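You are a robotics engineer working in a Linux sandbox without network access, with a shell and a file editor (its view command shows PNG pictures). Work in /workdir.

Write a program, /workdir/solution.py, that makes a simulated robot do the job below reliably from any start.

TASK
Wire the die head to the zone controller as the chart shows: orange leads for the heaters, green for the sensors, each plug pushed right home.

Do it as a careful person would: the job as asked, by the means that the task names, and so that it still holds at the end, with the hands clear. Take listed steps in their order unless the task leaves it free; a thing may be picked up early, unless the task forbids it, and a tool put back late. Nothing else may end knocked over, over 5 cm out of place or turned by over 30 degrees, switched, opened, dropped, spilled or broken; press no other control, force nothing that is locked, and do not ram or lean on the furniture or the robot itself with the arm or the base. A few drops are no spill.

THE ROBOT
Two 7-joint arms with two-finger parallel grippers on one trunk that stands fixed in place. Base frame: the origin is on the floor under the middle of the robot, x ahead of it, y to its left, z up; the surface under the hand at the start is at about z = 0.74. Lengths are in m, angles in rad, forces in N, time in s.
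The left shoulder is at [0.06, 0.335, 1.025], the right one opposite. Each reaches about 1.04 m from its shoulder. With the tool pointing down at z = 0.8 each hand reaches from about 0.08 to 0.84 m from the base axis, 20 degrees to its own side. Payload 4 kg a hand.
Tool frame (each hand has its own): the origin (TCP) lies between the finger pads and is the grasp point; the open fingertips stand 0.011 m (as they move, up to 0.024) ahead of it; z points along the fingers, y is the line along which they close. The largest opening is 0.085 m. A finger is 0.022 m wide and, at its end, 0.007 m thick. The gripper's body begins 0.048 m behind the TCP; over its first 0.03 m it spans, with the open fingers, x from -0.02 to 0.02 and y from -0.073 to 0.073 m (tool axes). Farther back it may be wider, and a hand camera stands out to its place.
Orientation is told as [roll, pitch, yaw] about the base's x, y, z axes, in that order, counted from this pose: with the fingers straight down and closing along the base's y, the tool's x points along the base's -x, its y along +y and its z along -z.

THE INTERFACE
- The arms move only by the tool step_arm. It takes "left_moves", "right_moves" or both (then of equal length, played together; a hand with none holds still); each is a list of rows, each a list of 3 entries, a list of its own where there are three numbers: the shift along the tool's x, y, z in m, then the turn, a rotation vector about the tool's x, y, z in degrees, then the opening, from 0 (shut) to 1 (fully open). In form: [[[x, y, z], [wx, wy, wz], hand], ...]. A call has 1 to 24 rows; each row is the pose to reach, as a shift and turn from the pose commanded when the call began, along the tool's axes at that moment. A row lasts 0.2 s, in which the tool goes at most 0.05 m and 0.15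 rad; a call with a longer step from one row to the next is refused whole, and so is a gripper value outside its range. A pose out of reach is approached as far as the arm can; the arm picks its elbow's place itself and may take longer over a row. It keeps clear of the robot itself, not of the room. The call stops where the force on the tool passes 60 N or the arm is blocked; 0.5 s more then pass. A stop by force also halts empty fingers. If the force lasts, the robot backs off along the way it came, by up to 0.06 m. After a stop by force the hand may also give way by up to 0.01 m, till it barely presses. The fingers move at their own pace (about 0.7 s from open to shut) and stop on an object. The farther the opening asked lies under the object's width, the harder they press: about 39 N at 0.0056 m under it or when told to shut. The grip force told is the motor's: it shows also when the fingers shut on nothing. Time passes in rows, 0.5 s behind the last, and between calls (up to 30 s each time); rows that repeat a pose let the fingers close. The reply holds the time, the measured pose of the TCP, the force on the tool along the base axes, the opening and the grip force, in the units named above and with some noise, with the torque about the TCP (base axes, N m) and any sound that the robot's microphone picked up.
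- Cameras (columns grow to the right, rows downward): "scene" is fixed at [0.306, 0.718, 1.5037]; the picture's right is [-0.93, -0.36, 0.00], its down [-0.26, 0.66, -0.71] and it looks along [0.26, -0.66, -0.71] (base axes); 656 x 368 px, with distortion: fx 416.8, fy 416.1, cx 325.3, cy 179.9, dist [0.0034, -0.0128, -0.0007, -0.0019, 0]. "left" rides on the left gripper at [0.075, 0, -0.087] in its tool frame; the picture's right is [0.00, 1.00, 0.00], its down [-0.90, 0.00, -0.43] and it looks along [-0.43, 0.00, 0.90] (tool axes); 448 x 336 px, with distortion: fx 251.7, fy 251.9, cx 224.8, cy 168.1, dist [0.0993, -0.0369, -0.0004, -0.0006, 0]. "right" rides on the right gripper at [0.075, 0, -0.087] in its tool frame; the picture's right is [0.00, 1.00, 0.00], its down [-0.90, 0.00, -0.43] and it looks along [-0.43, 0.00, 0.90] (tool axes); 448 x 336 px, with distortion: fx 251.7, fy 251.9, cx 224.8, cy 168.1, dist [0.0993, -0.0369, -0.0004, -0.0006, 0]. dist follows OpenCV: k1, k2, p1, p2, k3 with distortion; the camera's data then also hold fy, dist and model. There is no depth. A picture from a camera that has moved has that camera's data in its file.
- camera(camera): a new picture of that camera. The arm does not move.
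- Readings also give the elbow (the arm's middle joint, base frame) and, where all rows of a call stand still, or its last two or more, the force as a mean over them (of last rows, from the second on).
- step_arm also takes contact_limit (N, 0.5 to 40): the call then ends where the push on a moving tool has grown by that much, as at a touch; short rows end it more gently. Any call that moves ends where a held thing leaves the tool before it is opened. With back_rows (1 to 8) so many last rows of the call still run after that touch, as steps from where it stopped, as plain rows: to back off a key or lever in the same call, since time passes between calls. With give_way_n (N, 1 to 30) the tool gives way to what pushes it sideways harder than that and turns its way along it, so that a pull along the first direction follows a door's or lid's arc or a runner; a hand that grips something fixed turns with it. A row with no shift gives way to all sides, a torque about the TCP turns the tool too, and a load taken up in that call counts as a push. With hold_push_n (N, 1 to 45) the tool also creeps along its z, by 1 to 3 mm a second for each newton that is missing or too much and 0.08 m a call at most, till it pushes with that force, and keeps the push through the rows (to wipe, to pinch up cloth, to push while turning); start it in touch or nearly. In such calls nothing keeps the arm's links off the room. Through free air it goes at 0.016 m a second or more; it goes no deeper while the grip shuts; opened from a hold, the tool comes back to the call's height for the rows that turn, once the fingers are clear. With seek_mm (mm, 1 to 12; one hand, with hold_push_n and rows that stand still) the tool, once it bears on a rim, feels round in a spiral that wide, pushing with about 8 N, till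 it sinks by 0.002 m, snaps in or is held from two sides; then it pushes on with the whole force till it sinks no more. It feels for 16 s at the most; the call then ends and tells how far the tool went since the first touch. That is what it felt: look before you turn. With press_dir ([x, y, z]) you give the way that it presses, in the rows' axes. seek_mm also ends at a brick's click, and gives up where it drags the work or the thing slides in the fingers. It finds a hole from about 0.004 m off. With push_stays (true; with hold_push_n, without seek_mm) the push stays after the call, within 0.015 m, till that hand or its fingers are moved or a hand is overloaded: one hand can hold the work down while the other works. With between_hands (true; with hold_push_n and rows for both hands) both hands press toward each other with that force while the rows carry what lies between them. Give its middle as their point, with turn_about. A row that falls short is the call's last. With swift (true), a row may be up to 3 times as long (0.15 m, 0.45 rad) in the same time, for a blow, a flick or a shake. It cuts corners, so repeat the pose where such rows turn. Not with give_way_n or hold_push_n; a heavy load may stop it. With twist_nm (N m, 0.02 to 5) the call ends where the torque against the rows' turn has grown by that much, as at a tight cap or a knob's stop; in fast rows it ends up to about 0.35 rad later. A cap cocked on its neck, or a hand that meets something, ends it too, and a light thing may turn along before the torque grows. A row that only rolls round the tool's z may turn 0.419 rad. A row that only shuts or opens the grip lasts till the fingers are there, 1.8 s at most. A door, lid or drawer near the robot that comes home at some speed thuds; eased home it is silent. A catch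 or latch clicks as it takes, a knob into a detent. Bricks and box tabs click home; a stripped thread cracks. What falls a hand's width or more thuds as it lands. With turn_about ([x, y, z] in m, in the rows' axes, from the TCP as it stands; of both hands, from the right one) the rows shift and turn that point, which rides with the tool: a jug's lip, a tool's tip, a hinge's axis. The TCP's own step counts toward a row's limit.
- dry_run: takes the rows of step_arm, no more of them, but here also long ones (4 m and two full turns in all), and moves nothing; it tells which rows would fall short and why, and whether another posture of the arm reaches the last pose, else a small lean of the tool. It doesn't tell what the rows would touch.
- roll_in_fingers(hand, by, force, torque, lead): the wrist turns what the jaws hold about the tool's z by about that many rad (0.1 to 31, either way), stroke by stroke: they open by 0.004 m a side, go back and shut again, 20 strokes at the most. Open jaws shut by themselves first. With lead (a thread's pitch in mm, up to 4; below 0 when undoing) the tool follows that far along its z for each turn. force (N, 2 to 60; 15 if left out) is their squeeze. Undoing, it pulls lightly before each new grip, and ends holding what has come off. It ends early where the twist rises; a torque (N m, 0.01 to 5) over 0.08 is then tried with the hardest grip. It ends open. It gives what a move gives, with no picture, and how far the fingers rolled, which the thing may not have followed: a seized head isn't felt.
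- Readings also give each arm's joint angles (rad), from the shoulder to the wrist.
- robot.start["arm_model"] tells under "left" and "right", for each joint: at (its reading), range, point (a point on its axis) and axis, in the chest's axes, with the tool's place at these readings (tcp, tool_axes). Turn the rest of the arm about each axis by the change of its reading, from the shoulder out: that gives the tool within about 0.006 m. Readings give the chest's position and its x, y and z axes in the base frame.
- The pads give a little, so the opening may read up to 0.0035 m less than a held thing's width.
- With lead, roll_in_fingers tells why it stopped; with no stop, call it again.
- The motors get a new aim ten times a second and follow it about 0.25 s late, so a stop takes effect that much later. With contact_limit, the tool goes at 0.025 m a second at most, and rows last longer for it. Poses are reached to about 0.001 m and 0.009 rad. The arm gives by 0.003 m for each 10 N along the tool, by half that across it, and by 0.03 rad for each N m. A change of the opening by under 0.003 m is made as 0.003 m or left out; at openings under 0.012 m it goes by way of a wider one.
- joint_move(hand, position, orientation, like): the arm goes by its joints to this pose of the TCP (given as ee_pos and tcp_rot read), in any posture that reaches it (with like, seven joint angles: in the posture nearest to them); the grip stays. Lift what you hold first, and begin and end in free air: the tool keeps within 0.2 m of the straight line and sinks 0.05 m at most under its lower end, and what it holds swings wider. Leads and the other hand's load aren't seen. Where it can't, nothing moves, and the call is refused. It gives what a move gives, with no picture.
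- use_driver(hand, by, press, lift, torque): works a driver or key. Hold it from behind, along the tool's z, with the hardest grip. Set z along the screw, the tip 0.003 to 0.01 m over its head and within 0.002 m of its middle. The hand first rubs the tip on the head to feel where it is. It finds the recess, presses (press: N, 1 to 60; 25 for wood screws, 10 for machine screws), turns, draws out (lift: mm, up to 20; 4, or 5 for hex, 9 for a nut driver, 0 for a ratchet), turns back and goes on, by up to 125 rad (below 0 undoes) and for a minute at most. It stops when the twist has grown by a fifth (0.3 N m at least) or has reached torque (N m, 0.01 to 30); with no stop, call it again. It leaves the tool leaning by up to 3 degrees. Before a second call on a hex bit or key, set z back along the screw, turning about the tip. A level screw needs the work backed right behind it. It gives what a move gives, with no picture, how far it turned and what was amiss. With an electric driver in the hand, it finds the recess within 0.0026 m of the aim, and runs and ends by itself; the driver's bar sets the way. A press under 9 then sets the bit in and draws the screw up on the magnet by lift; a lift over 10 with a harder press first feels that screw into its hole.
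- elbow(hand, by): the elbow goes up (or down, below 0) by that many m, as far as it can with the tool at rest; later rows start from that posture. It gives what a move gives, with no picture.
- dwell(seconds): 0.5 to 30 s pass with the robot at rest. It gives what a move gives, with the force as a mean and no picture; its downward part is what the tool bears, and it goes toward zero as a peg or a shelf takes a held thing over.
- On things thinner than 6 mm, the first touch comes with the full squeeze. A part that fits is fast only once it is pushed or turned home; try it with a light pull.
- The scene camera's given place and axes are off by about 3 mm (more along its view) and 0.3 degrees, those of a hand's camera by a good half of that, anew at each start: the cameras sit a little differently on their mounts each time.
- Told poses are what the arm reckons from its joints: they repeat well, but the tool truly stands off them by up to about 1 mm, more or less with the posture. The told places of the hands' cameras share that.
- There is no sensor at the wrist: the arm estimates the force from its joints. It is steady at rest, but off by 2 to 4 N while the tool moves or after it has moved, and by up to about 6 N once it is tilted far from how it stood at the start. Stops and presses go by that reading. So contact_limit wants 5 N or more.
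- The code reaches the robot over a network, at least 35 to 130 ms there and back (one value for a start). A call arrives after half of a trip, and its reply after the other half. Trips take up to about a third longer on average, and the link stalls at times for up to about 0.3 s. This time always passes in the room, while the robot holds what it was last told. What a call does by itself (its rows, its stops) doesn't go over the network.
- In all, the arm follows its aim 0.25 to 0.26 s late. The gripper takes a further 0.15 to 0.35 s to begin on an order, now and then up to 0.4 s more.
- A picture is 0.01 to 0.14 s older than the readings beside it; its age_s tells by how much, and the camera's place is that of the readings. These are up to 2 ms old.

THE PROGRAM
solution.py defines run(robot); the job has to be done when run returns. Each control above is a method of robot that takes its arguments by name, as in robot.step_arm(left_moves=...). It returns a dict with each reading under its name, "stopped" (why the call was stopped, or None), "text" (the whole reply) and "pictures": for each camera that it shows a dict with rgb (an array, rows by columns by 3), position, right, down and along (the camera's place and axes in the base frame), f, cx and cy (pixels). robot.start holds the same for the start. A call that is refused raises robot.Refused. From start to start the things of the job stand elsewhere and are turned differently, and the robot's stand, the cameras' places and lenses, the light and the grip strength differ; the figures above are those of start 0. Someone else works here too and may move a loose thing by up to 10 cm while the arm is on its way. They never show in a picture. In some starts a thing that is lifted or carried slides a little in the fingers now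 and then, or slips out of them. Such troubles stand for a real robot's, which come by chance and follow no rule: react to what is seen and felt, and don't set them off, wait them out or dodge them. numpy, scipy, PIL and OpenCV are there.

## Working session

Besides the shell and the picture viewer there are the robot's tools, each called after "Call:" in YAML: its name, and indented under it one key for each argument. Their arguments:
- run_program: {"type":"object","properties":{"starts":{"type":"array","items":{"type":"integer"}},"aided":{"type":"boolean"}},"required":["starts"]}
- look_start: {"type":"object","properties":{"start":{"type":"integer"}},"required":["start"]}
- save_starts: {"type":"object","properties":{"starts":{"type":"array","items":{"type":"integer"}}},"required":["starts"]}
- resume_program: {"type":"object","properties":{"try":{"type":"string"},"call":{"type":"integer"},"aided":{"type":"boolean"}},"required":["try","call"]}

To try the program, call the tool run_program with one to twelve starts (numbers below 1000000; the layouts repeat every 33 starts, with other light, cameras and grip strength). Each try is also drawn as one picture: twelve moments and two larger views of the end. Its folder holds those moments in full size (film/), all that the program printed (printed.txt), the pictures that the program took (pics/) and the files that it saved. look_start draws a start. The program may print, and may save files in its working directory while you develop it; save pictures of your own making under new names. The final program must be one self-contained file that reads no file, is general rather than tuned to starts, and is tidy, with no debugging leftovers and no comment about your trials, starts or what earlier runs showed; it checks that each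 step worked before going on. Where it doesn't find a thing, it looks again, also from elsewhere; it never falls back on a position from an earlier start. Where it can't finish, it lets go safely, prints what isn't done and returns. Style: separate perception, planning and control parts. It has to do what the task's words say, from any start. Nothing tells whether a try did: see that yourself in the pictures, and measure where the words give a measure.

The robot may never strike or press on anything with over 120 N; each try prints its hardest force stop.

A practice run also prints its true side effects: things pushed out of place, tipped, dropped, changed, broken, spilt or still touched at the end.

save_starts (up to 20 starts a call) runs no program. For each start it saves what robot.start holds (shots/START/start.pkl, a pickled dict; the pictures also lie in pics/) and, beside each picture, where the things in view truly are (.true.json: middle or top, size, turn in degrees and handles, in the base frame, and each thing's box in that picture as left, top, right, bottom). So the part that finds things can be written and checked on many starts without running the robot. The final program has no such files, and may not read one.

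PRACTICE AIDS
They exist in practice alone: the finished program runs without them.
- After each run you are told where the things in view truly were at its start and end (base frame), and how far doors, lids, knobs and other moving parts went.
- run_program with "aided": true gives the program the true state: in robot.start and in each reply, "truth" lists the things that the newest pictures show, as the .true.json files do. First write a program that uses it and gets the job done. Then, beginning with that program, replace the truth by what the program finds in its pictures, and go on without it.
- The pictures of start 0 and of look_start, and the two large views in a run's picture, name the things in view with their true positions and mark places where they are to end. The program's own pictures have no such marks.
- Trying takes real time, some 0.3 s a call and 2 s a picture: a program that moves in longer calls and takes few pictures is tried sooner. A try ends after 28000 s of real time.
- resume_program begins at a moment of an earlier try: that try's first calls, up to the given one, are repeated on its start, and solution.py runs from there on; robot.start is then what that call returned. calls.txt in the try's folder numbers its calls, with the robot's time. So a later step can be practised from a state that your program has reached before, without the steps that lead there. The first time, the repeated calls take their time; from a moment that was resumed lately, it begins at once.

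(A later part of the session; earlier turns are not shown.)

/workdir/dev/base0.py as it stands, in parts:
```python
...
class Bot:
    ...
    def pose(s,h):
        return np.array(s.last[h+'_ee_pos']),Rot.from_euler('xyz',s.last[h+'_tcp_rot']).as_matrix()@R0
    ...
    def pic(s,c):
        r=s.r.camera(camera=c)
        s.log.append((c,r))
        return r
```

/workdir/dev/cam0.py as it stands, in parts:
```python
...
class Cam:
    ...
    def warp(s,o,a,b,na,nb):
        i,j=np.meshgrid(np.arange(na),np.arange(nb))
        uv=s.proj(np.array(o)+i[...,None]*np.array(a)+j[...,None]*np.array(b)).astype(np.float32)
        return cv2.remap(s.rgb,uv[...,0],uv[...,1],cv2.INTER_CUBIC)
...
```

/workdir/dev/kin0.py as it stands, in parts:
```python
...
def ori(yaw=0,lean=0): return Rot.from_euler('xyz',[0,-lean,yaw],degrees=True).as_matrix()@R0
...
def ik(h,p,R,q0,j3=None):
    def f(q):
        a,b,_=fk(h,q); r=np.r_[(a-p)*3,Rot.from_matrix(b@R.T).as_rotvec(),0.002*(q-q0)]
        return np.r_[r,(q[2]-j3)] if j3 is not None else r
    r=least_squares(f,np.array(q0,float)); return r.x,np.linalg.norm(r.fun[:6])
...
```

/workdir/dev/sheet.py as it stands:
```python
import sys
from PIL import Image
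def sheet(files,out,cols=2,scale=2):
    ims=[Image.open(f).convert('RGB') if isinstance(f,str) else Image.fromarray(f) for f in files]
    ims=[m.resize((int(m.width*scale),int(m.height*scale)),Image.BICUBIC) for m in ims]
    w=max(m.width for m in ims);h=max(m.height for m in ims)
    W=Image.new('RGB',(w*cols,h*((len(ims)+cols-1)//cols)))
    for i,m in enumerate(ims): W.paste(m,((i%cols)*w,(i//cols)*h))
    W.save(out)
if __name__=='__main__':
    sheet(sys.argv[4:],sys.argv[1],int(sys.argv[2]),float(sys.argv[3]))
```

View /workdir/v/a.png

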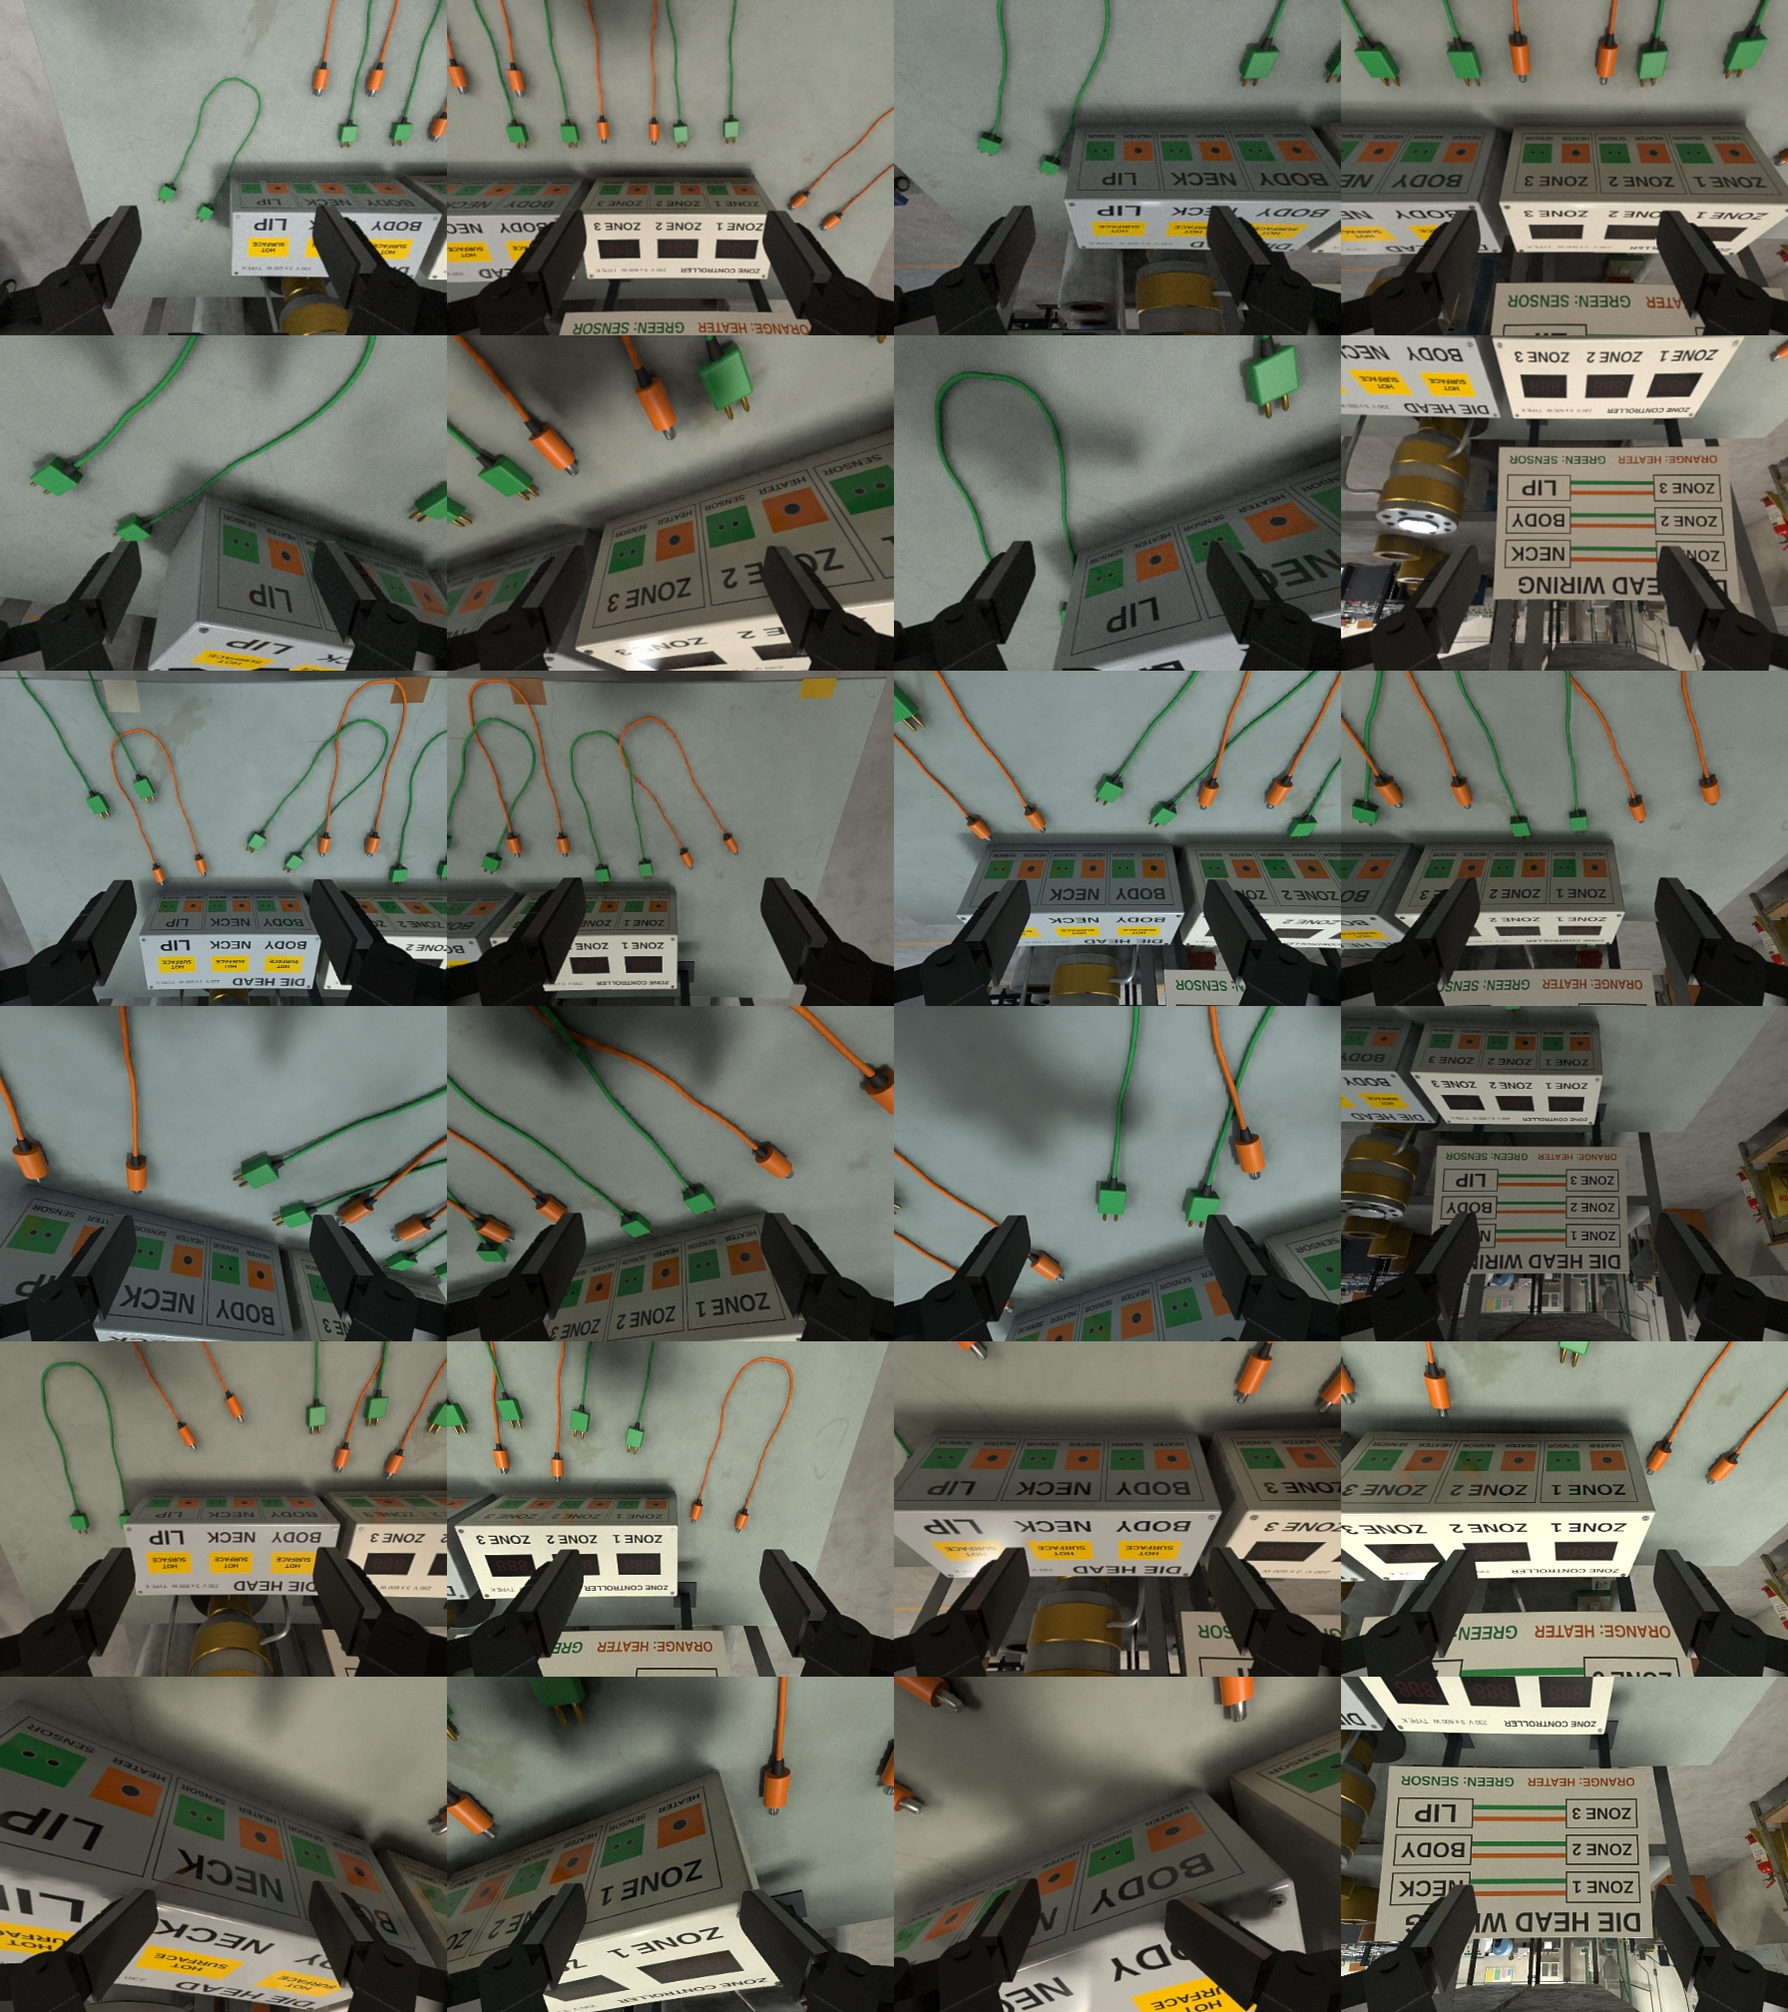

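```bash
cd /workdir; python3 - <<'EOF'
import sys; sys.path.insert(0,'dev')
from kin0 import *
for h,s in(('left',1),('right',-1)):
    print(ik(h,np.array([0.42,0.27*s,1.05]),ori(0,0),np.array([-0.4,0.4,-0.9,1.6,0.4-np.pi,-1.4,2.6-np.pi]),-0.9))
EOF
cat dev/base0.py - > solution.py <<'EOF'
F=None
def mv(b,h,p,yaw,lean,o=None):
    t=b.last['t']; R=ori(yaw,lean)
    if o is not None: b.open[h]=o
    for k in range(3):
        rows=b.rows(h,p,R,b.open[h])
        b.last=b.r.step_arm(**{h+'_moves':rows[:24]})
        if len(rows)<=24: break
    p1,R1=b.pose(h)
    print(h,p,yaw,'dt %.1f'%(b.last['t']-t),len(rows),'err',np.round((p1-p)*1000,1),np.round(np.degrees(Rot.from_matrix(R1@R.T).magnitude()),1),b.last[h+'_joint angles'],b.last[h+'_force'],b.last['stopped'],file=F)
def run(robot):
    global F
    F=open('dbg.txt','w')
    b=Bot(robot)
    for h,s in(('left',1),('right',-1)):
        t=b.last['t']
        b.last=robot.joint_move(hand=h,position=[0.42,0.27*s,1.05],orientation=[0,0,0],like=[-0.5,0.4,-0.9,1.6,0.4-np.pi,-1.3,2.6-np.pi])
        print(h,b.last['t']-t,b.last[h+'_joint angles'],b.last[h+'_ee_pos'],b.last[h+'_force'],b.last['stopped'],file=F)
    mv(b,'left',[0.5,0.12,0.95],0,0,0.45)
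    mv(b,'right',[0.5,-0.15,1.05],90,60); b.pic('right')['state']=b.last
    mv(b,'left',[0.5,0.12,0.95],90,0,0.45); b.pic('right')['state']=b.last
    mv(b,'left',[0.5,0.12,0.95],90,0,0.0); b.pic('right')['state']=b.last
    mv(b,'right',[0.42,-0.35,1.05],0,0)
    for p,yaw in [((0.60,0.45,0.9),-33),((0.70,0.567,0.82),-33),((0.70,0.567,0.82),30),((0.56,0.35,0.82),-33),((0.56,0.35,0.82),90),((0.56,0.35,0.82),-90),((0.45,0.3,0.82),0),((0.40,0.3,0.82),0),((0.45,0.0,0.82),-30),((0.45,0.0,0.82),60),((0.63,0.225,0.82),0),((0.63,-0.1,0.82),0),((0.63,-0.15,0.82),0),((0.63,-0.19,0.82),0),((0.58,0.39,0.82),-8),((0.5,0.2,0.82),-130),((0.5,0.2,0.82),0),((0.5,0.2,0.82),130),((0.42,0.27,1.05),0)]:
        mv(b,'left',p,yaw,15)
    F.close()
    pickle.dump(b.log,open('log.pkl','wb'))
EOF
```

```text
(array([-0.56,  0.24, -0.9 ,  1.67, -2.95, -1.33, -0.38]), np.float64(4.342655100360946e-06))
(array([-0.56,  0.24, -0.9 ,  1.67, -2.94, -1.33, -0.38]), np.float64(4.333531603045521e-06))
```

Call:
run_program:
  starts: [0]

```text
start 0: the program ran to its end; ended at 108 s after 30 calls; force stops 0; side effects: none; picture: runs/006_start0/film.png
truly, at the start (base frame, m): orange heater lead middle [0.517, 0.403, 0.743]; orange heater plug middle [0.67, 0.4, 0.749], turned -108.0 degrees; orange heater plug middle [0.644, 0.317, 0.749], turned -108.0 degrees; green sensor lead middle [0.471, 0.169, 0.743]; green sensor plug middle [0.619, 0.209, 0.747], turned -91.0 degrees; green sensor plug middle [0.618, 0.123, 0.747], turned -91.0 degrees; orange heater lead middle [0.45, -0.009, 0.743]; orange heater plug middle [0.588, 0.063, 0.749], turned -79.0 degrees; orange heater plug middle [0.6, -0.023, 0.749], turned -86.0 degrees; green sensor lead middle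 [0.413, -0.084, 0.743]; green sensor plug middle [0.564, -0.085, 0.747], turned -101.0 degrees; green sensor plug middle [0.545, -0.167, 0.747], turned -107.0 degrees; orange heater lead middle [0.448, -0.298, 0.743]; orange heater plug middle [0.579, -0.218, 0.749], turned -75.0 degrees; orange heater plug middle [0.601, -0.301, 0.749], turned -75.0 degrees; green sensor lead middle [0.464, -0.455, 0.743]
truly, at the end (base frame, m): orange heater lead middle [0.517, 0.403, 0.743]; orange heater plug middle [0.67, 0.4, 0.749], turned -108.0 degrees; orange heater plug middle [0.644, 0.317, 0.749], turned -108.0 degrees; green sensor lead middle [0.471, 0.169, 0.743]; green sensor plug middle [0.619, 0.209, 0.747], turned -91.0 degrees; green sensor plug middle [0.618, 0.123, 0.747], turned -91.0 degrees; orange heater lead middle [0.45, -0.009, 0.743]; orange heater plug middle [0.588, 0.063, 0.749], turned -79.0 degrees; orange heater plug middle [0.6, -0.023, 0.749], turned -86.0 degrees; green sensor lead middle [0.413, -0.084, 0.743]; green sensor plug middle [0.564, -0.085, 0.747], turned -101.0 degrees; green sensor plug middle [0.545, -0.167, 0.747], turned -107.0 degrees; orange heater lead middle [0.448, -0.298, 0.743]; orange heater plug middle [0.579, -0.218, 0.749], turned -75.0 degrees; orange heater plug middle [0.601, -0.301, 0.749], turned -75.0 degrees; green sensor lead middle [0.464, -0.455, 0.743]
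```

```bash
cd /workdir; cat runs/006_start0/dbg.txt; cat > /tmp/a.py <<'EOF'
import sys; sys.path.insert(0,'dev')
from cam0 import *
from sheet import sheet
L=pickle.load(open('runs/006_start0/log.pkl','rb'))
out=[]
for c,r in L:
    C=Cam(r['pictures'][c]); p=np.array(r['state']['left_ee_pos']); s=0.0004
    im=C.warp(p+[-0.12,0,0.22],[s,0,0],[0,0,-s],600,650)
    for i in range(0,600,50): cv2.line(im,(i,0),(i,650),(255,255,0) if i!=300 else (255,0,0),1)
    for i in range(0,650,50): cv2.line(im,(0,i),(600,i),(255,255,0) if i!=550 else (255,0,0),1)
    out.append(im)
sheet(out,'v/a.png',3,1)
EOF
python3 /tmp/a.py
```

```text
left 13.6 [-0.599, 0.262, -0.97, 1.665, -2.915, -1.333, -0.407] [0.4202, 0.2696, 1.0505] [3.1, -2.1, 2.9] None
right 13.299999999999999 [-0.602, 0.267, -0.977, 1.663, -2.913, -1.333, -0.415] [0.4204, -0.2696, 1.0497] [0.4, 0.4, 0.2] None
left [0.5, 0.12, 0.95] 0 dt 2.3 5 err [ 0.5  1.2 -0.3] 0.4 [-0.035, 0.642, -0.81, 1.485, -2.665, -1.222, -0.845] [1.1, -0.9, 3.5] None
right [0.5, -0.15, 1.05] 90 dt 3.8 15 err [-0.3  0.5  0.4] 0.4 [-0.881, 1.351, -1.854, 1.703, -2.543, -1.012, 0.815] [-2.1, 1.1, 1.0] None
left [0.5, 0.12, 0.95] 90 dt 3.4 13 err [-0.4  0.3  0.3] 0.3 [0.136, 0.553, -0.494, 1.501, -2.866, -1.154, -2.248] [-0.4, 0.0, 3.5] None
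left [0.5, 0.12, 0.95] 90 dt 2.2 1 err [-0.3 -0.9 -0.4] 0.3 [0.138, 0.555, -0.494, 1.499, -2.866, -1.154, -2.248] [-0.1, -1.0, 2.3] None
right [0.42, -0.35, 1.05] 0 dt 3.8 15 err [-0.1 -0.2  1.7] 0.2 [-1.028, 0.408, -1.361, 1.67, -2.735, -1.395, -0.393] [-0.1, 0.0, -0.2] None
left (0.6, 0.45, 0.9) -33 dt 4.1 17 err [-1.3  1.1  0.4] 0.5 [-0.902, 0.871, -1.077, 1.525, -2.429, -0.99, 0.312] [0.0, -1.1, 1.5] None
left (0.7, 0.567, 0.82) -33 dt 2.4 5 err [-0.4  0.1  0.2] 0.3 [-0.803, 1.199, -1.005, 0.988, -2.365, -1.136, 0.623] [1.8, -1.3, 2.9] None
left (0.7, 0.567, 0.82) 30 dt 3.1 9 err [-0.1 -0.6 -1.4] 0.4 [-0.611, 1.009, -0.62, 1.185, -2.379, -0.901, -0.653] [0.9, -1.1, 2.6] None
left (0.56, 0.35, 0.82) -33 dt 3.2 9 err [ 1.5 -0.3  1.4] 0.3 [-0.74, 0.867, -0.967, 1.836, -2.227, -0.679, -0.084] [1.5, -1.2, 3.5] None
left (0.56, 0.35, 0.82) 90 dt 4.8 17 err [-1.1 -0.2  0.1] 0.2 [-0.014, 0.738, -0.213, 1.623, -2.62, -0.899, -2.066] [3.0, -1.0, 2.9] None
left (0.56, 0.35, 0.82) -90 dt 6.2 1 err [ 0.4 -0.2 -0.3] 0.3 [-0.803, 1.15, -1.253, 1.567, -2.248, -1.14, 1.021] [0.1, -0.3, 1.5] None
left (0.45, 0.3, 0.82) 0 dt 3.3 13 err [-0.1 -0.3  0.7] 0.4 [-0.284, 0.501, -0.499, 2.262, -2.094, -0.305, -1.121] [1.4, -1.6, 2.1] None
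left (0.4, 0.3, 0.82) 0 dt 1.1 2 err [-0.6  0.5 -1. ] 0.2 [-0.185, 0.419, -0.377, 2.409, -1.976, -0.206, -1.278] [1.3, -1.6, 3.1] None
left (0.45, 0.0, 0.82) -30 dt 3.0 8 err [0.9 0.7 0.5] 0.4 [0.286, 0.733, -0.682, 1.866, -2.161, -0.62, -1.059] [1.6, -0.2, 2.4] None
left (0.45, 0.0, 0.82) 60 dt 3.2 13 err [-0.8 -0.6 -0.2] 0.4 [0.658, 0.808, -0.332, 1.503, -2.58, -1.044, -2.279] [2.9, -0.7, 0.0] None
left (0.63, 0.225, 0.82) 0 dt 3.2 9 err [ 0.9 -2.   0.8] 0.2 [-0.175, 0.836, -0.658, 1.611, -2.271, -0.726, -0.892] [0.9, -0.5, 3.4] None
left (0.63, -0.1, 0.82) 0 dt 3.2 9 err [-1.1  2.1 -0.7] 0.2 [0.494, 1.108, -0.618, 0.935, -2.318, -1.11, -1.1] [1.9, -1.6, 3.2] None
left (0.63, -0.15, 0.82) 0 dt 1.0 2 err [-0.5  0.2 -0.1] 0.2 [0.609, 1.204, -0.62, 0.681, -2.325, -1.23, -1.051] [0.1, -0.3, 1.0] None
left (0.63, -0.19, 0.82) 0 dt 1.1 2 err [ 0.5 -0.6 -0.3] 0.3 [0.724, 1.316, -0.616, 0.384, -2.325, -1.356, -0.977] [2.4, -1.2, 3.0] None
left (0.58, 0.39, 0.82) -8 dt 3.8 15 err [ 0.5 -0.1  1.6] 0.2 [-0.653, 0.791, -0.778, 1.81, -2.262, -0.609, -0.456] [1.0, -1.5, 2.5] None
left (0.5, 0.2, 0.82) -130 dt 4.0 17 err [ 0.9  0.3 -0.3] 0.2 [-0.503, 1.201, -1.346, 1.616, -2.204, -1.269, 1.309] [3.0, 0.1, 2.2] None
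left (0.5, 0.2, 0.82) 0 dt 5.0 18 err [-0.9 -0.5 -0.4] 0.2 [-0.038, 0.614, -0.539, 2.035, -2.192, -0.49, -1.213] [2.5, 0.3, 2.0] None
left (0.5, 0.2, 0.82) 130 dt 4.2 18 err [0.2 0.2 0.5] 0.4 [0.325, 0.77, -0.077, 1.527, -2.941, -1.087, -2.775] [1.6, 3.0, 2.9] None
left (0.42, 0.27, 1.05) 0 dt 5.2 18 err [-0.3 -0.7  0. ] 0.5 [-1.127, 0.426, -1.778, 1.89, -2.522, -1.178, -0.812] [0.4, -0.6, 0.9] None
```

View /workdir/v/a.png

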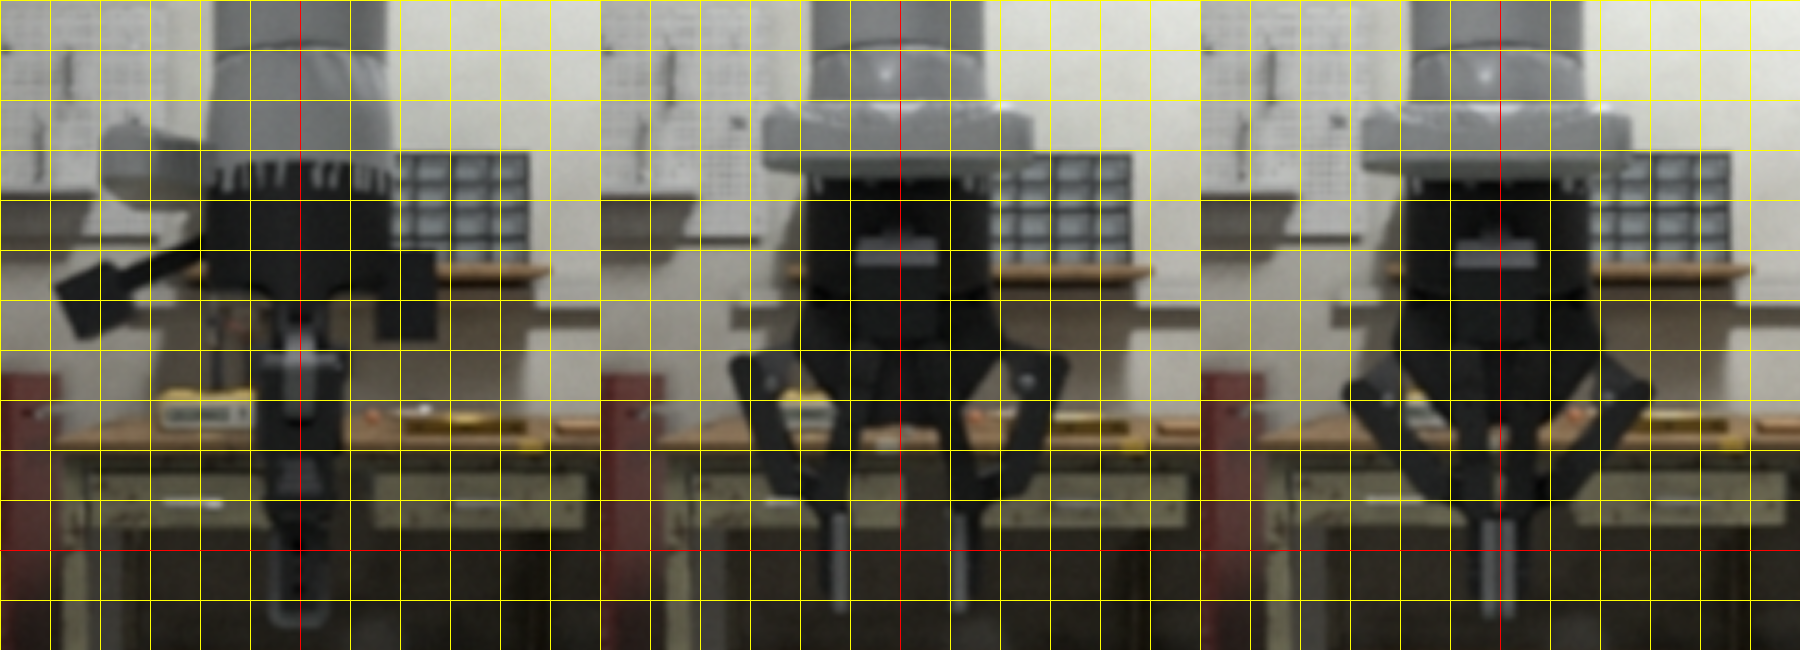

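```bash
mkdir -p /workdir/dev/src; cd /workdir; cat > dev/src/00_head.py <<'EOF'
"""Wires the die head to the zone controller as the chart shows.

Perception finds the socket panels, reads the chart and the labels, and finds the plugs and their cords.
Planning picks the next plug, its socket and a hand with room to grasp it.
Control carries the plug over, pushes it home and checks that it is fast.
Lengths are in m, angles in rad and forces in N; places are in the base frame unless noted.
"""
import itertools
from dataclasses import dataclass, field

import cv2
import numpy as np
from scipy import ndimage
from scipy.optimize import least_squares, linear_sum_assignment, minimize
from scipy.spatial import cKDTree
from scipy.spatial.transform import Rotation

# ----------------------------------------------------------------------------------------------------------------------
# Dimensions of the parts, and geometry
# ----------------------------------------------------------------------------------------------------------------------

HANDS = ("left", "right")
SIDE = {"left": 1.0, "right": -1.0}
UP = np.array([0.0, 0.0, 1.0])
TOOL_DOWN = np.diag([-1.0, 1.0, -1.0])

ROUGH_TABLE_Z = 0.74
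SOCKET_HEIGHT = 0.0505
SOCKET_PITCH = 0.046
SOCKET_COUNT = 6
BOX_SIZE = np.array([0.11, 0.30, 0.12])
CORD_RADIUS = 0.002


@dataclass(frozen=True, eq=False)
class Kind:
    """A kind of lead. Its plug's frame lies in the middle of the body, with x toward the pins."""
    name: str
    warmth_sign: float
    is_round: bool
    half_width: float
    half_height: float
    pins: tuple
    pin_radius: float
    half_length: float = 0.0138
    pin_length: float = 0.0122
    boot_length: float = 0.0105


HEATER = Kind("heater", 1.0, True, 0.009, 0.009, (0.0,), 0.0043)
SENSOR = Kind("sensor", -1.0, False, 0.0125, 0.007, (-0.0055, 0.0055), 0.002)
KINDS = (HEATER, SENSOR)


def heading(yaw):
    return np.array([np.cos(yaw), np.sin(yaw), 0.0])


def wrapped(angle):
    return (angle + np.pi) % (2 * np.pi) - np.pi


def turned(yaw=0.0, pitch=0.0, roll=0.0):
    """Axes rolled about x, then pitched (x rising), then turned about the vertical."""
    return Rotation.from_euler("xyz", [roll, -pitch, yaw]).as_matrix()


def tool_axes(yaw=0.0, lean=0.0):
    """Tool axes with the fingers down, leaning toward the heading `yaw`."""
    return turned(yaw, lean) @ TOOL_DOWN


@dataclass
class Pose:
    position: np.ndarray
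    axes: np.ndarray

    def to_base(self, points):
        return np.asarray(points) @ self.axes.T + self.position

    def to_local(self, points):
        return (np.asarray(points) - self.position) @ self.axes

    def shifted(self, shift):
        return Pose(self.position + shift, self.axes)

    def times(self, other):
        return Pose(self.to_base(other.position), self.axes @ other.axes)

    def inverse(self):
        return Pose(-self.position @ self.axes, self.axes.T)

    def toward(self, other, share):
        turn = Rotation.from_matrix(self.axes.T @ other.axes).as_rotvec()
        return Pose(self.position + share * (other.position - self.position),
                    self.axes @ Rotation.from_rotvec(share * turn).as_matrix())

    def distance(self, other):
        return float(np.linalg.norm(self.position - other.position))

    def angle(self, other):
        return float(Rotation.from_matrix(self.axes.T @ other.axes).magnitude())

    @property
    def yaw(self):
        return float(np.arctan2(self.axes[1, 0], self.axes[0, 0]))


class Trouble(Exception):
    """Something that the job needs can't be found or done."""


EOF
cat > dev/src/10_view.py <<'EOF'
# ----------------------------------------------------------------------------------------------------------------------
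# Perception: pictures
# ----------------------------------------------------------------------------------------------------------------------

class View:
    """A picture with its camera. `warmth` is about 1 on orange, -1 on green and 0 on grey."""

    def __init__(self, picture, hand=None, mount_error=np.zeros(6)):
        self.hand = hand
        self.rgb = np.asarray(picture["rgb"], np.float32)
        u, _, v = np.linalg.svd(np.array([picture["right"], picture["down"], picture["along"]], float).T)
        self.told = Pose(np.array(picture["position"], float), u @ v)
        self.focal = np.array([picture["f"], picture.get("fy", picture["f"])])
        self.centre = np.array([picture["cx"], picture["cy"]])
        self.distortion = np.array(picture.get("dist", np.zeros(5)), float)
        self.correct(mount_error)
        self.grey = self.rgb.mean(axis=2)
        smooth = cv2.GaussianBlur(self.rgb, (0, 0), 0.6) + 6.0
        ratio = np.log(smooth[..., 0] / smooth[..., 1])
        self.warmth = (ratio - np.median(ratio[self.grey > np.median(self.grey)])) / 0.6

    def correct(self, mount_error):
        self.pose = self.told.times(Pose(mount_error[:3], Rotation.from_rotvec(mount_error[3:]).as_matrix()))

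    def project(self, points):
        local = self.pose.to_local(points)
        depth = np.maximum(local[..., 2], 1e-4)
        x, y = np.clip(local[..., 0] / depth, -1.4, 1.4), np.clip(local[..., 1] / depth, -1.2, 1.2)
        k1, k2, p1, p2, k3 = self.distortion
        r2 = x * x + y * y
        gain = 1 + r2 * (k1 + r2 * (k2 + r2 * k3))
        bent = np.stack([x * gain + 2 * p1 * x * y + p2 * (r2 + 2 * x * x),
                         y * gain + p1 * (r2 + 2 * y * y) + 2 * p2 * x * y], axis=-1)
        return bent * self.focal + self.centre

    def rays(self, pixels):
        normal = (np.reshape(pixels, (-1, 1, 2)) - self.centre) / self.focal
        plain = cv2.undistortPoints(normal, np.eye(3), self.distortion).reshape(-1, 2)
        return np.c_[plain, np.ones(len(plain))] @ self.pose.axes.T

    def sees(self, points, margin=2):
        pixels = self.project(points)
        return np.all((pixels >= margin) & (pixels <= np.array(self.grey.shape[::-1]) - 1 - margin), axis=-1)

    def sample(self, channel, points):
        return sample_pixels(channel, self.project(points))


def sample_pixels(image, pixels, outside=0.0):
    return ndimage.map_coordinates(image, [pixels[..., 1], pixels[..., 0]], order=1, cval=outside)


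def plane_grid(origin, across, down, columns, rows):
    """Points origin + column * across + row * down, as an image of places."""
    return origin + np.asarray(columns)[None, :, None] * across + np.asarray(rows)[:, None, None] * down


def colour_share(warmth, kind):
    """How surely a pixel has the colour of this kind of lead, from 0 to 1."""
    return np.clip((kind.warmth_sign * warmth - 0.15) / 0.4, 0.0, 1.0)


def peak_offset(before, at, after):
    bend = before - 2 * at + after
    return 0.5 * (before - after) / bend if bend < 0 else 0.0


EOF
cat > dev/src/20_panels.py <<'EOF'
# ----------------------------------------------------------------------------------------------------------------------
# Perception: the socket panels
# ----------------------------------------------------------------------------------------------------------------------

@dataclass(eq=False)
class Panel:
    """The front of a box. Its frame lies in the middle of the row of sockets, with x into the box."""
    pose: Pose

    def socket(self, index):
        return self.pose.times(Pose(np.array([0.0, socket_offset(index), 0.0]), np.eye(3)))

    def depth_inside(self, points):
        """How deep the points lie in the box; outside of it, minus their distance."""
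        middle = np.array([BOX_SIZE[0] / 2, 0.0, BOX_SIZE[2] / 2 - SOCKET_HEIGHT])
        beyond = np.abs(self.pose.to_local(points) - middle) - BOX_SIZE / 2
        return -np.linalg.norm(np.maximum(beyond, 0), axis=-1) - np.minimum(beyond.max(axis=-1), 0)


def socket_offset(index):
    return ((SOCKET_COUNT - 1) / 2 - index) * SOCKET_PITCH


def socket_kind(index):
    return KINDS[index % 2]


def find_panels(views):
    """The two rows of alternating orange and green sockets, roughly placed, the left one first; or None."""
    step = 0.003
    xs, ys = np.arange(0.40, 0.90, step), np.arange(-0.70, 0.70, step)
    grid = plane_grid((ROUGH_TABLE_Z + SOCKET_HEIGHT) * UP, heading(0), heading(np.pi / 2), xs, ys)
    maps = [{kind: cv2.GaussianBlur(colour_share(view.sample(view.warmth, grid), kind), (0, 0), 0.007 / step)
             for kind in KINDS} for view in views]
    best, best_yaw = np.zeros(grid.shape[:2]), np.zeros(grid.shape[:2])
    for yaw in np.radians(np.arange(-30, 30.1, 1.5)):
        shares = []
        for index in range(SOCKET_COUNT):
            shift = heading(yaw + np.pi / 2) * socket_offset(index) / step
            move = np.array([[1, 0, -shift[0]], [0, 1, -shift[1]]])
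            shares.append([cv2.warpAffine(colours[socket_kind(index)], move, (len(xs), len(ys))) for colours in maps])
        score = (np.min(shares, axis=0) + np.mean(shares, axis=0)).max(axis=0) / 2
        best_yaw[score > best] = yaw
        best = np.maximum(best, score)
    panels = []
    for _ in range(2):
        cell = np.unravel_index(best.argmax(), best.shape)
        if best[cell] < 0.45:
            return None
        panels.append(Panel(Pose(grid[cell], turned(best_yaw[cell]))))
        best[np.abs(ys - grid[cell][1]) < 0.9 * BOX_SIZE[1]] = 0
    return sorted(panels, key=lambda panel: -panel.pose.position[1])


def find_socket(view, socket, kind):
    """The pixel at the middle of a socket that lies near the given pose, or None where it isn't in full view."""
    step = 0.0004
    ticks = np.arange(-75, 76) * step
    grid = plane_grid(socket.position, socket.axes[:, 1], socket.axes[:, 2], ticks, ticks)
    brightness = np.log(view.sample(view.rgb[..., 0 if kind is HEATER else 1], grid) + 6.0).astype(np.float32)
    colour = colour_share(view.sample(view.warmth, grid), kind)
    across, upward = np.meshgrid(ticks[45:-45], ticks[45:-45])
    off_hole = np.min([np.hypot(across - pin, upward) for pin in kind.pins], axis=0) - kind.pin_radius
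    pattern = np.clip(off_hole / 0.0012, 0, 1).astype(np.float32)
    likeness = cv2.matchTemplate(brightness, pattern, cv2.TM_CCOEFF_NORMED)
    surround = cv2.matchTemplate(colour.astype(np.float32), pattern / pattern.sum(), cv2.TM_CCORR)
    likeness[surround < 0.75] = 0
    row, column = np.unravel_index(likeness[1:-1, 1:-1].argmax(), np.array(likeness.shape) - 2) + np.ones(2, int)
    if likeness[row - 1:row + 2, column - 1:column + 2].min() < 0.4:
        return None
    place = (grid[row + 30, column + 30]
             + step * peak_offset(*likeness[row, column - 1:column + 2]) * socket.axes[:, 1]
             + step * peak_offset(*likeness[row - 1:row + 2, column]) * socket.axes[:, 2])
    return view.project(place) if view.sees(place, margin=15) else None


def calibrate(views, panels):
    """Fits the panels' poses and the hand cameras' mounting errors to the sockets seen in all views.

    Moves the panels, corrects the views and returns the mounting errors by hand, or None if too little is seen.
    """
    scale = np.r_[np.full(3, 0.0018), np.full(3, 0.0035)]

    def unpack(values):
        for number, panel in enumerate(panels):
            panel.pose = Pose(np.r_[values[3 * number:3 * number + 2], values[6]], turned(values[3 * number + 2]))
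        mounts = dict(zip(HANDS, values[7:].reshape(2, 6) * scale))
        for view in views:
            view.correct(mounts[view.hand])
        return mounts

    def misses(values, sightings):
        unpack(values)
        places = {panel: panel.pose.to_base([[0, socket_offset(index), 0] for index in range(SOCKET_COUNT)])
                  for panel in panels}
        errors = [(view.project(places[panel][index]) - pixel) / 0.4 for view, panel, index, pixel in sightings]
        return np.r_[np.ravel(errors), values[7:]]

    values = np.r_[np.ravel([[*panel.pose.position[:2], panel.pose.yaw] for panel in panels]),
                   panels[0].pose.position[2], np.zeros(12)]
    for _ in range(3):
        sightings = [(view, panel, index, pixel) for view in views for panel in panels for index in range(SOCKET_COUNT)
                     if view.sees(panel.socket(index).position)
                     and (pixel := find_socket(view, panel.socket(index), socket_kind(index))) is not None]
        if min(sum(sighting[1] is panel for sighting in sightings) for panel in panels) < 5:
            return None
        fit = least_squares(misses, values, args=(sightings,), loss="soft_l1", f_scale=2.0, x_scale="jac")
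        values = fit.x
    debug("calib", len(sightings), np.sqrt(np.mean(fit.fun[:-12] ** 2)) * 0.4, np.abs(fit.fun[:-12]).max() * 0.4, values[:7], (values[7:].reshape(2, 6) * scale * 1000).round(1).tolist())  #DBG
    return unpack(values) if np.median(np.abs(fit.fun[:-12])) < 2.5 else None


EOF
cat > dev/build.py <<'EOF'
import glob,sys
def source(dbg=True):
    out=[]
    for f in sorted(glob.glob('/workdir/dev/src/*.py')):
        if 'dbg' in f and not dbg: continue
        for l in open(f):
            if '#DBG' in l and not dbg: continue
            out.append(l)
    return ''.join(out).rstrip()+'\n'
if __name__=='__main__':
    s=source('clean' not in sys.argv)
    compile(s,'solution.py','exec')
    open('/workdir/solution.py','w').write(s); print(len(s.split('\n')),'lines')
EOF
cat > dev/src/01_dbg.py <<'EOF'
import pickle, time, os, traceback
np.set_printoptions(precision=4, suppress=True, linewidth=220)
DBG = {"file": None, "log": [], "t": 0.0, "n": 0, "truth": []}
def debug(*a):
    if DBG["file"] == "off": return
    print("[%.0f #%d]" % (DBG["t"], DBG["n"]), *[round(x, 4) if isinstance(x, float) else x for x in a], file=DBG["file"], flush=True)


EOF
cat > dev/lib.py <<'EOF'
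import sys; sys.path.insert(0,'/workdir/dev')
import build
open('/tmp/soldbg.py','w').write(build.source())
sys.path.insert(0,'/tmp')
from soldbg import *
from sheet import sheet
import pickle
EOF
cat > /tmp/a.py <<'EOF'
import sys; sys.path.insert(0,'dev')
from lib import *
for s in (0,1,4,6,10,13,14,18):
    L=pickle.load(open(f'runs/005_start{s}/log.pkl','rb'))
    V=[View(r['pictures'][c],c) for c,r in L]
    t=time.time()
    P=find_panels(V[2:4])
    print(s,[(p.pose.position,round(np.degrees(p.pose.yaw),1)) for p in P] if P else None,time.time()-t)
    if P: calibrate(V[2:10],P); print(time.time()-t, P[0].pose.to_local(P[1].pose.position))
EOF
python3 /tmp/a.py
```

```text
0 [(array([0.67  , 0.107 , 0.7905]), np.float64(0.0)), (array([ 0.667 , -0.211 ,  0.7905]), np.float64(0.0))] 0.18765568733215332
[0 #0] calib 42 0.2717 0.8833 [ 0.6643  0.1116  0.0013  0.6629 -0.2089 -0.0064  0.7891] [[0.3, 0.4, -2.0, -0.9, 4.0, -0.4], [1.3, 0.7, -0.4, 0.4, 0.2, 2.1]]
1.089484691619873 [-0.0019 -0.3205  0.    ]
1 [(array([0.67  , 0.206 , 0.7905]), np.float64(-1.5)), (array([ 0.67  , -0.112 ,  0.7905]), np.float64(0.0))] 0.17537379264831543
[0 #0] calib 44 0.3063 1.1755 [ 0.6651  0.2071 -0.0072  0.6641 -0.1132 -0.002   0.7902] [[-0.5, 1.5, -2.1, 0.6, 5.2, -1.7], [-1.5, -0.5, -0.4, -0.8, 1.5, 1.2]]
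1.0604321956634521 [ 0.0013 -0.3203  0.    ]
4 [(array([0.622 , 0.269 , 0.7905]), np.float64(-1.5)), (array([ 0.619 , -0.055 ,  0.7905]), np.float64(-1.5))] 0.175445556640625
[0 #0] calib 39 0.2158 0.6671 [ 0.6143  0.2613 -0.0007  0.6143 -0.0583  0.0022  0.7906] [[-1.2, -1.7, -0.4, -0.4, 1.3, -4.3], [-0.9, -0.2, -3.1, -1.3, -0.4, -4.3]]
0.9667654037475586 [ 0.0002 -0.3196  0.    ]
6 [(array([0.565 , 0.116 , 0.7905]), np.float64(0.0)), (array([ 0.565 , -0.211 ,  0.7905]), np.float64(0.0))] 0.17796874046325684
[0 #0] calib 38 0.1529 0.6511 [ 0.5653  0.1112 -0.0008  0.5653 -0.209   0.      0.7903] [[0.0, -0.7, -0.4, -3.0, 3.3, -0.5], [0.6, 0.7, 1.8, -1.6, -1.6, -0.6]]
0.9032113552093506 [ 0.0003 -0.3201  0.    ]
10 [(array([0.724 , 0.11  , 0.7905]), np.float64(-1.5)), (array([ 0.727 , -0.214 ,  0.7905]), np.float64(0.0))] 0.18284869194030762
[0 #0] calib 42 0.4505 1.575 [ 0.7145  0.1096  0.0034  0.7137 -0.2105 -0.0056  0.7934] [[-1.0, 1.8, -2.4, -3.9, -1.5, 0.4], [1.6, 1.0, -3.5, -3.3, -1.2, 5.4]]
1.1212005615234375 [-0.0019 -0.3201  0.    ]
13 [(array([0.664 , 0.212 , 0.7905]), np.float64(-4.5)), (array([ 0.673 , -0.106 ,  0.7905]), np.float64(-4.5))] 0.18155217170715332
[0 #0] calib 44 0.2956 1.7098 [ 0.6662  0.2111  0.0014  0.6667 -0.1094 -0.      0.7916] [[0.2, 0.6, -1.3, -2.6, 0.5, -0.1], [1.0, 0.3, 1.5, -0.3, 4.2, -3.9]]
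1.0882720947265625 [ 0.0001 -0.3205  0.    ]
14 [(array([0.727 , 0.164 , 0.7905]), np.float64(-1.5)), (array([ 0.724 , -0.16  ,  0.7905]), np.float64(0.0))] 0.1830592155456543
[0 #0] calib 40 0.5969 4.2226 [ 0.7152  0.1618 -0.0062  0.7131 -0.1586 -0.0083  0.7918] [[-2.5, -0.1, 1.4, 1.2, -1.5, 2.8], [0.6, 0.1, 1.3, -0.5, -2.4, 1.1]]
1.103316068649292 [-0.0001 -0.3203  0.    ]
18 [(array([0.724 , 0.209 , 0.7905]), np.float64(0.0)), (array([ 0.721 , -0.109 ,  0.7905]), np.float64(0.0))] 0.17903923988342285
[0 #0] calib 44 1.3345 9.2324 [ 0.7134  0.2105  0.0029  0.7132 -0.1096 -0.0033  0.7901] [[0.4, -0.9, -4.2, -3.3, -4.7, 1.9], [2.4, 0.3, 3.0, -2.5, -2.2, 1.6]]
1.083472490310669 [-0.0012 -0.32    0.    ]
```

```bash
cd /workdir; cat > /tmp/a.py <<'EOF'
import sys; sys.path.insert(0,'dev')
from lib import *
for s in (10,18,0):
    L=pickle.load(open(f'runs/005_start{s}/log.pkl','rb'))
    V=[View(r['pictures'][c],c) for c,r in L]
    P=find_panels(V[2:4]); calibrate(V[2:10],P)
    for (c,r),v in list(zip(L,V))[2:10]:
        o=[]
        for p in P:
            for i in range(6):
                px=find_socket(v,p.socket(i),socket_kind(i)) if v.sees(p.socket(i).position) else None
                if px is not None: o.append('%d:(%.1f %.1f)'%(i,*(px-v.project(p.socket(i).position))))
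        st=r['state']; R=Rotation.from_euler('xyz',st[c+'_tcp_rot']).as_matrix()@TOOL_DOWN
        T=Pose(np.array(st[c+'_ee_pos']),R)
        print(c,r['pictures'][c]['age_s'],(T.to_local(v.told.position)*1000).round(1),' '.join(o))
EOF
python3 /tmp/a.py
```

```text
[0 #0] calib 42 0.4505 1.575 [ 0.7145  0.1096  0.0034  0.7137 -0.2105 -0.0056  0.7934] [[-1.0, 1.8, -2.4, -3.9, -1.5, 0.4], [1.6, 1.0, -3.5, -3.3, -1.2, 5.4]]
left 0.096 [ 76.1   0.4 -87.7] 0:(-0.1 0.3) 1:(-0.1 0.2) 2:(-0.1 0.2) 3:(0.0 0.1) 4:(-0.1 0.0) 5:(-0.1 0.0) 0:(0.2 0.3)
right 0.091 [ 75.6  -0.4 -88.4] 2:(0.3 0.1) 3:(0.3 0.0) 4:(0.3 -0.1) 5:(0.3 -0.2) 0:(0.1 -0.1) 1:(0.1 -0.1) 2:(-0.0 0.0) 3:(-0.1 0.0) 4:(-0.0 0.1) 5:(0.0 0.2)
left 0.096 [ 76.2  -0.4 -87.6] 0:(0.1 -0.7) 1:(0.2 -0.5) 2:(0.1 -0.6) 3:(0.0 -0.5) 4:(0.0 -0.3)
right 0.114 [ 76.   -0.3 -88.8] 5:(-0.3 0.1) 0:(0.2 0.1) 1:(0.1 -0.0) 2:(-0.0 -0.0) 3:(0.8 0.2) 5:(-0.1 -0.1)
left 0.094 [ 76.2   0.3 -87. ] 0:(-1.0 -1.6) 1:(-0.6 -0.4) 2:(-0.4 -0.6)
right 0.089 [ 75.6  -1.2 -88. ] 1:(-0.3 0.1) 2:(-0.1 0.3)
left 0.117 [ 75.8   0.3 -87.9] 0:(0.6 1.4) 1:(0.5 1.3) 2:(0.3 1.2) 3:(0.1 1.0)
right 0.112 [ 76.   -0.4 -88.6] 4:(-0.7 -1.3) 0:(0.1 -0.0) 1:(-0.1 0.0) 2:(-0.1 0.1) 3:(-0.2 0.0)
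[0 #0] calib 44 1.3345 9.2324 [ 0.7134  0.2105  0.0029  0.7132 -0.1096 -0.0033  0.7901] [[0.4, -0.9, -4.2, -3.3, -4.7, 1.9], [2.4, 0.3, 3.0, -2.5, -2.2, 1.6]]
left 0.031 [ 75.8   0.4 -87.9] 0:(-0.2 -0.1) 1:(-0.1 -0.1) 2:(-0.2 -0.2) 3:(-0.1 -0.2) 4:(-0.1 -0.2) 5:(-0.2 -0.1) 0:(-0.3 0.1) 1:(-0.3 0.1) 2:(-0.3 0.1) 3:(7.4 0.2)
right 0.025 [ 75.9  -0.3 -88.3] 4:(0.2 0.1) 5:(0.1 -0.1) 0:(-0.0 -0.1) 1:(-0.1 -0.1) 2:(-0.2 -0.0) 3:(-0.2 -0.1) 4:(-0.2 0.0) 5:(-0.2 -0.1)
left 0.04 [ 76.3   0.1 -87.8] 0:(0.5 0.1) 2:(-1.1 0.3) 3:(0.2 0.0) 4:(0.1 0.0) 5:(-0.3 0.1) 0:(-0.0 0.3)
right 0.034 [ 75.9   0.2 -88.3] 1:(0.3 0.2) 2:(0.2 0.2) 3:(0.2 0.2) 4:(0.2 0.1) 5:(0.1 0.0)
left 0.029 [ 76.1   0.3 -87.7] 2:(-0.7 -1.5) 3:(-0.1 0.4) 4:(-0.1 0.5)
right 0.033 [ 76.1  -0.9 -88. ] 3:(-0.2 0.0) 4:(-0.2 0.1) 5:(9.2 -3.0)
left 0.041 [ 75.7   0.6 -87.5] 2:(0.4 -0.0) 3:(0.4 0.0) 4:(0.3 -0.0) 5:(0.2 -0.1) 1:(0.3 -0.6)
right 0.045 [ 75.8  -0.  -88.9] 2:(-0.1 -0.0) 3:(-0.2 0.1) 4:(-0.3 0.1) 5:(-0.5 0.1)
[0 #0] calib 42 0.2717 0.8833 [ 0.6643  0.1116  0.0013  0.6629 -0.2089 -0.0064  0.7891] [[0.3, 0.4, -2.0, -0.9, 4.0, -0.4], [1.3, 0.7, -0.4, 0.4, 0.2, 2.1]]
left 0.036 [ 75.8  -0.3 -87.5] 0:(-0.3 0.1) 1:(-0.2 0.1) 2:(-0.3 0.1) 3:(-0.2 0.2) 4:(-0.2 0.1) 5:(-0.1 0.0)
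right 0.041 [ 75.5   0.3 -88. ] 3:(0.1 0.3) 4:(-0.0 -0.0) 5:(-0.1 -0.3) 0:(0.0 -0.1) 1:(-0.1 -0.1) 2:(-0.2 -0.1) 3:(0.0 -0.0) 4:(0.1 -0.2) 5:(0.1 -0.1)
left 0.046 [ 75.9  -0.3 -87.4] 0:(-0.2 -0.4) 1:(-0.1 -0.4) 2:(-0.1 -0.4) 3:(0.0 -0.5)
right 0.04 [ 76.    0.2 -88.3] 0:(0.6 0.3) 1:(0.4 0.3) 2:(0.2 0.2) 3:(0.2 0.3) 5:(-0.0 -0.0)
left 0.021 [ 75.8   0.7 -87.6] 0:(0.1 0.0) 1:(0.1 0.1) 2:(-0.2 -0.2) 4:(-0.5 -0.4)
right 0.026 [ 76.   -0.6 -88.2] 1:(0.0 0.1) 2:(0.1 0.1) 3:(0.0 0.1) 4:(0.2 0.2)
left 0.042 [ 75.8   0.2 -87.8] 0:(0.3 0.6) 1:(0.2 0.4) 2:(0.2 0.4) 3:(0.8 0.3) 5:(0.6 -0.2)
right 0.046 [ 75.7  -0.  -88.5] 5:(-0.1 -0.9) 0:(-0.3 -0.1) 1:(-0.4 -0.0) 2:(-0.4 -0.1) 5:(-0.1 -0.3)
```

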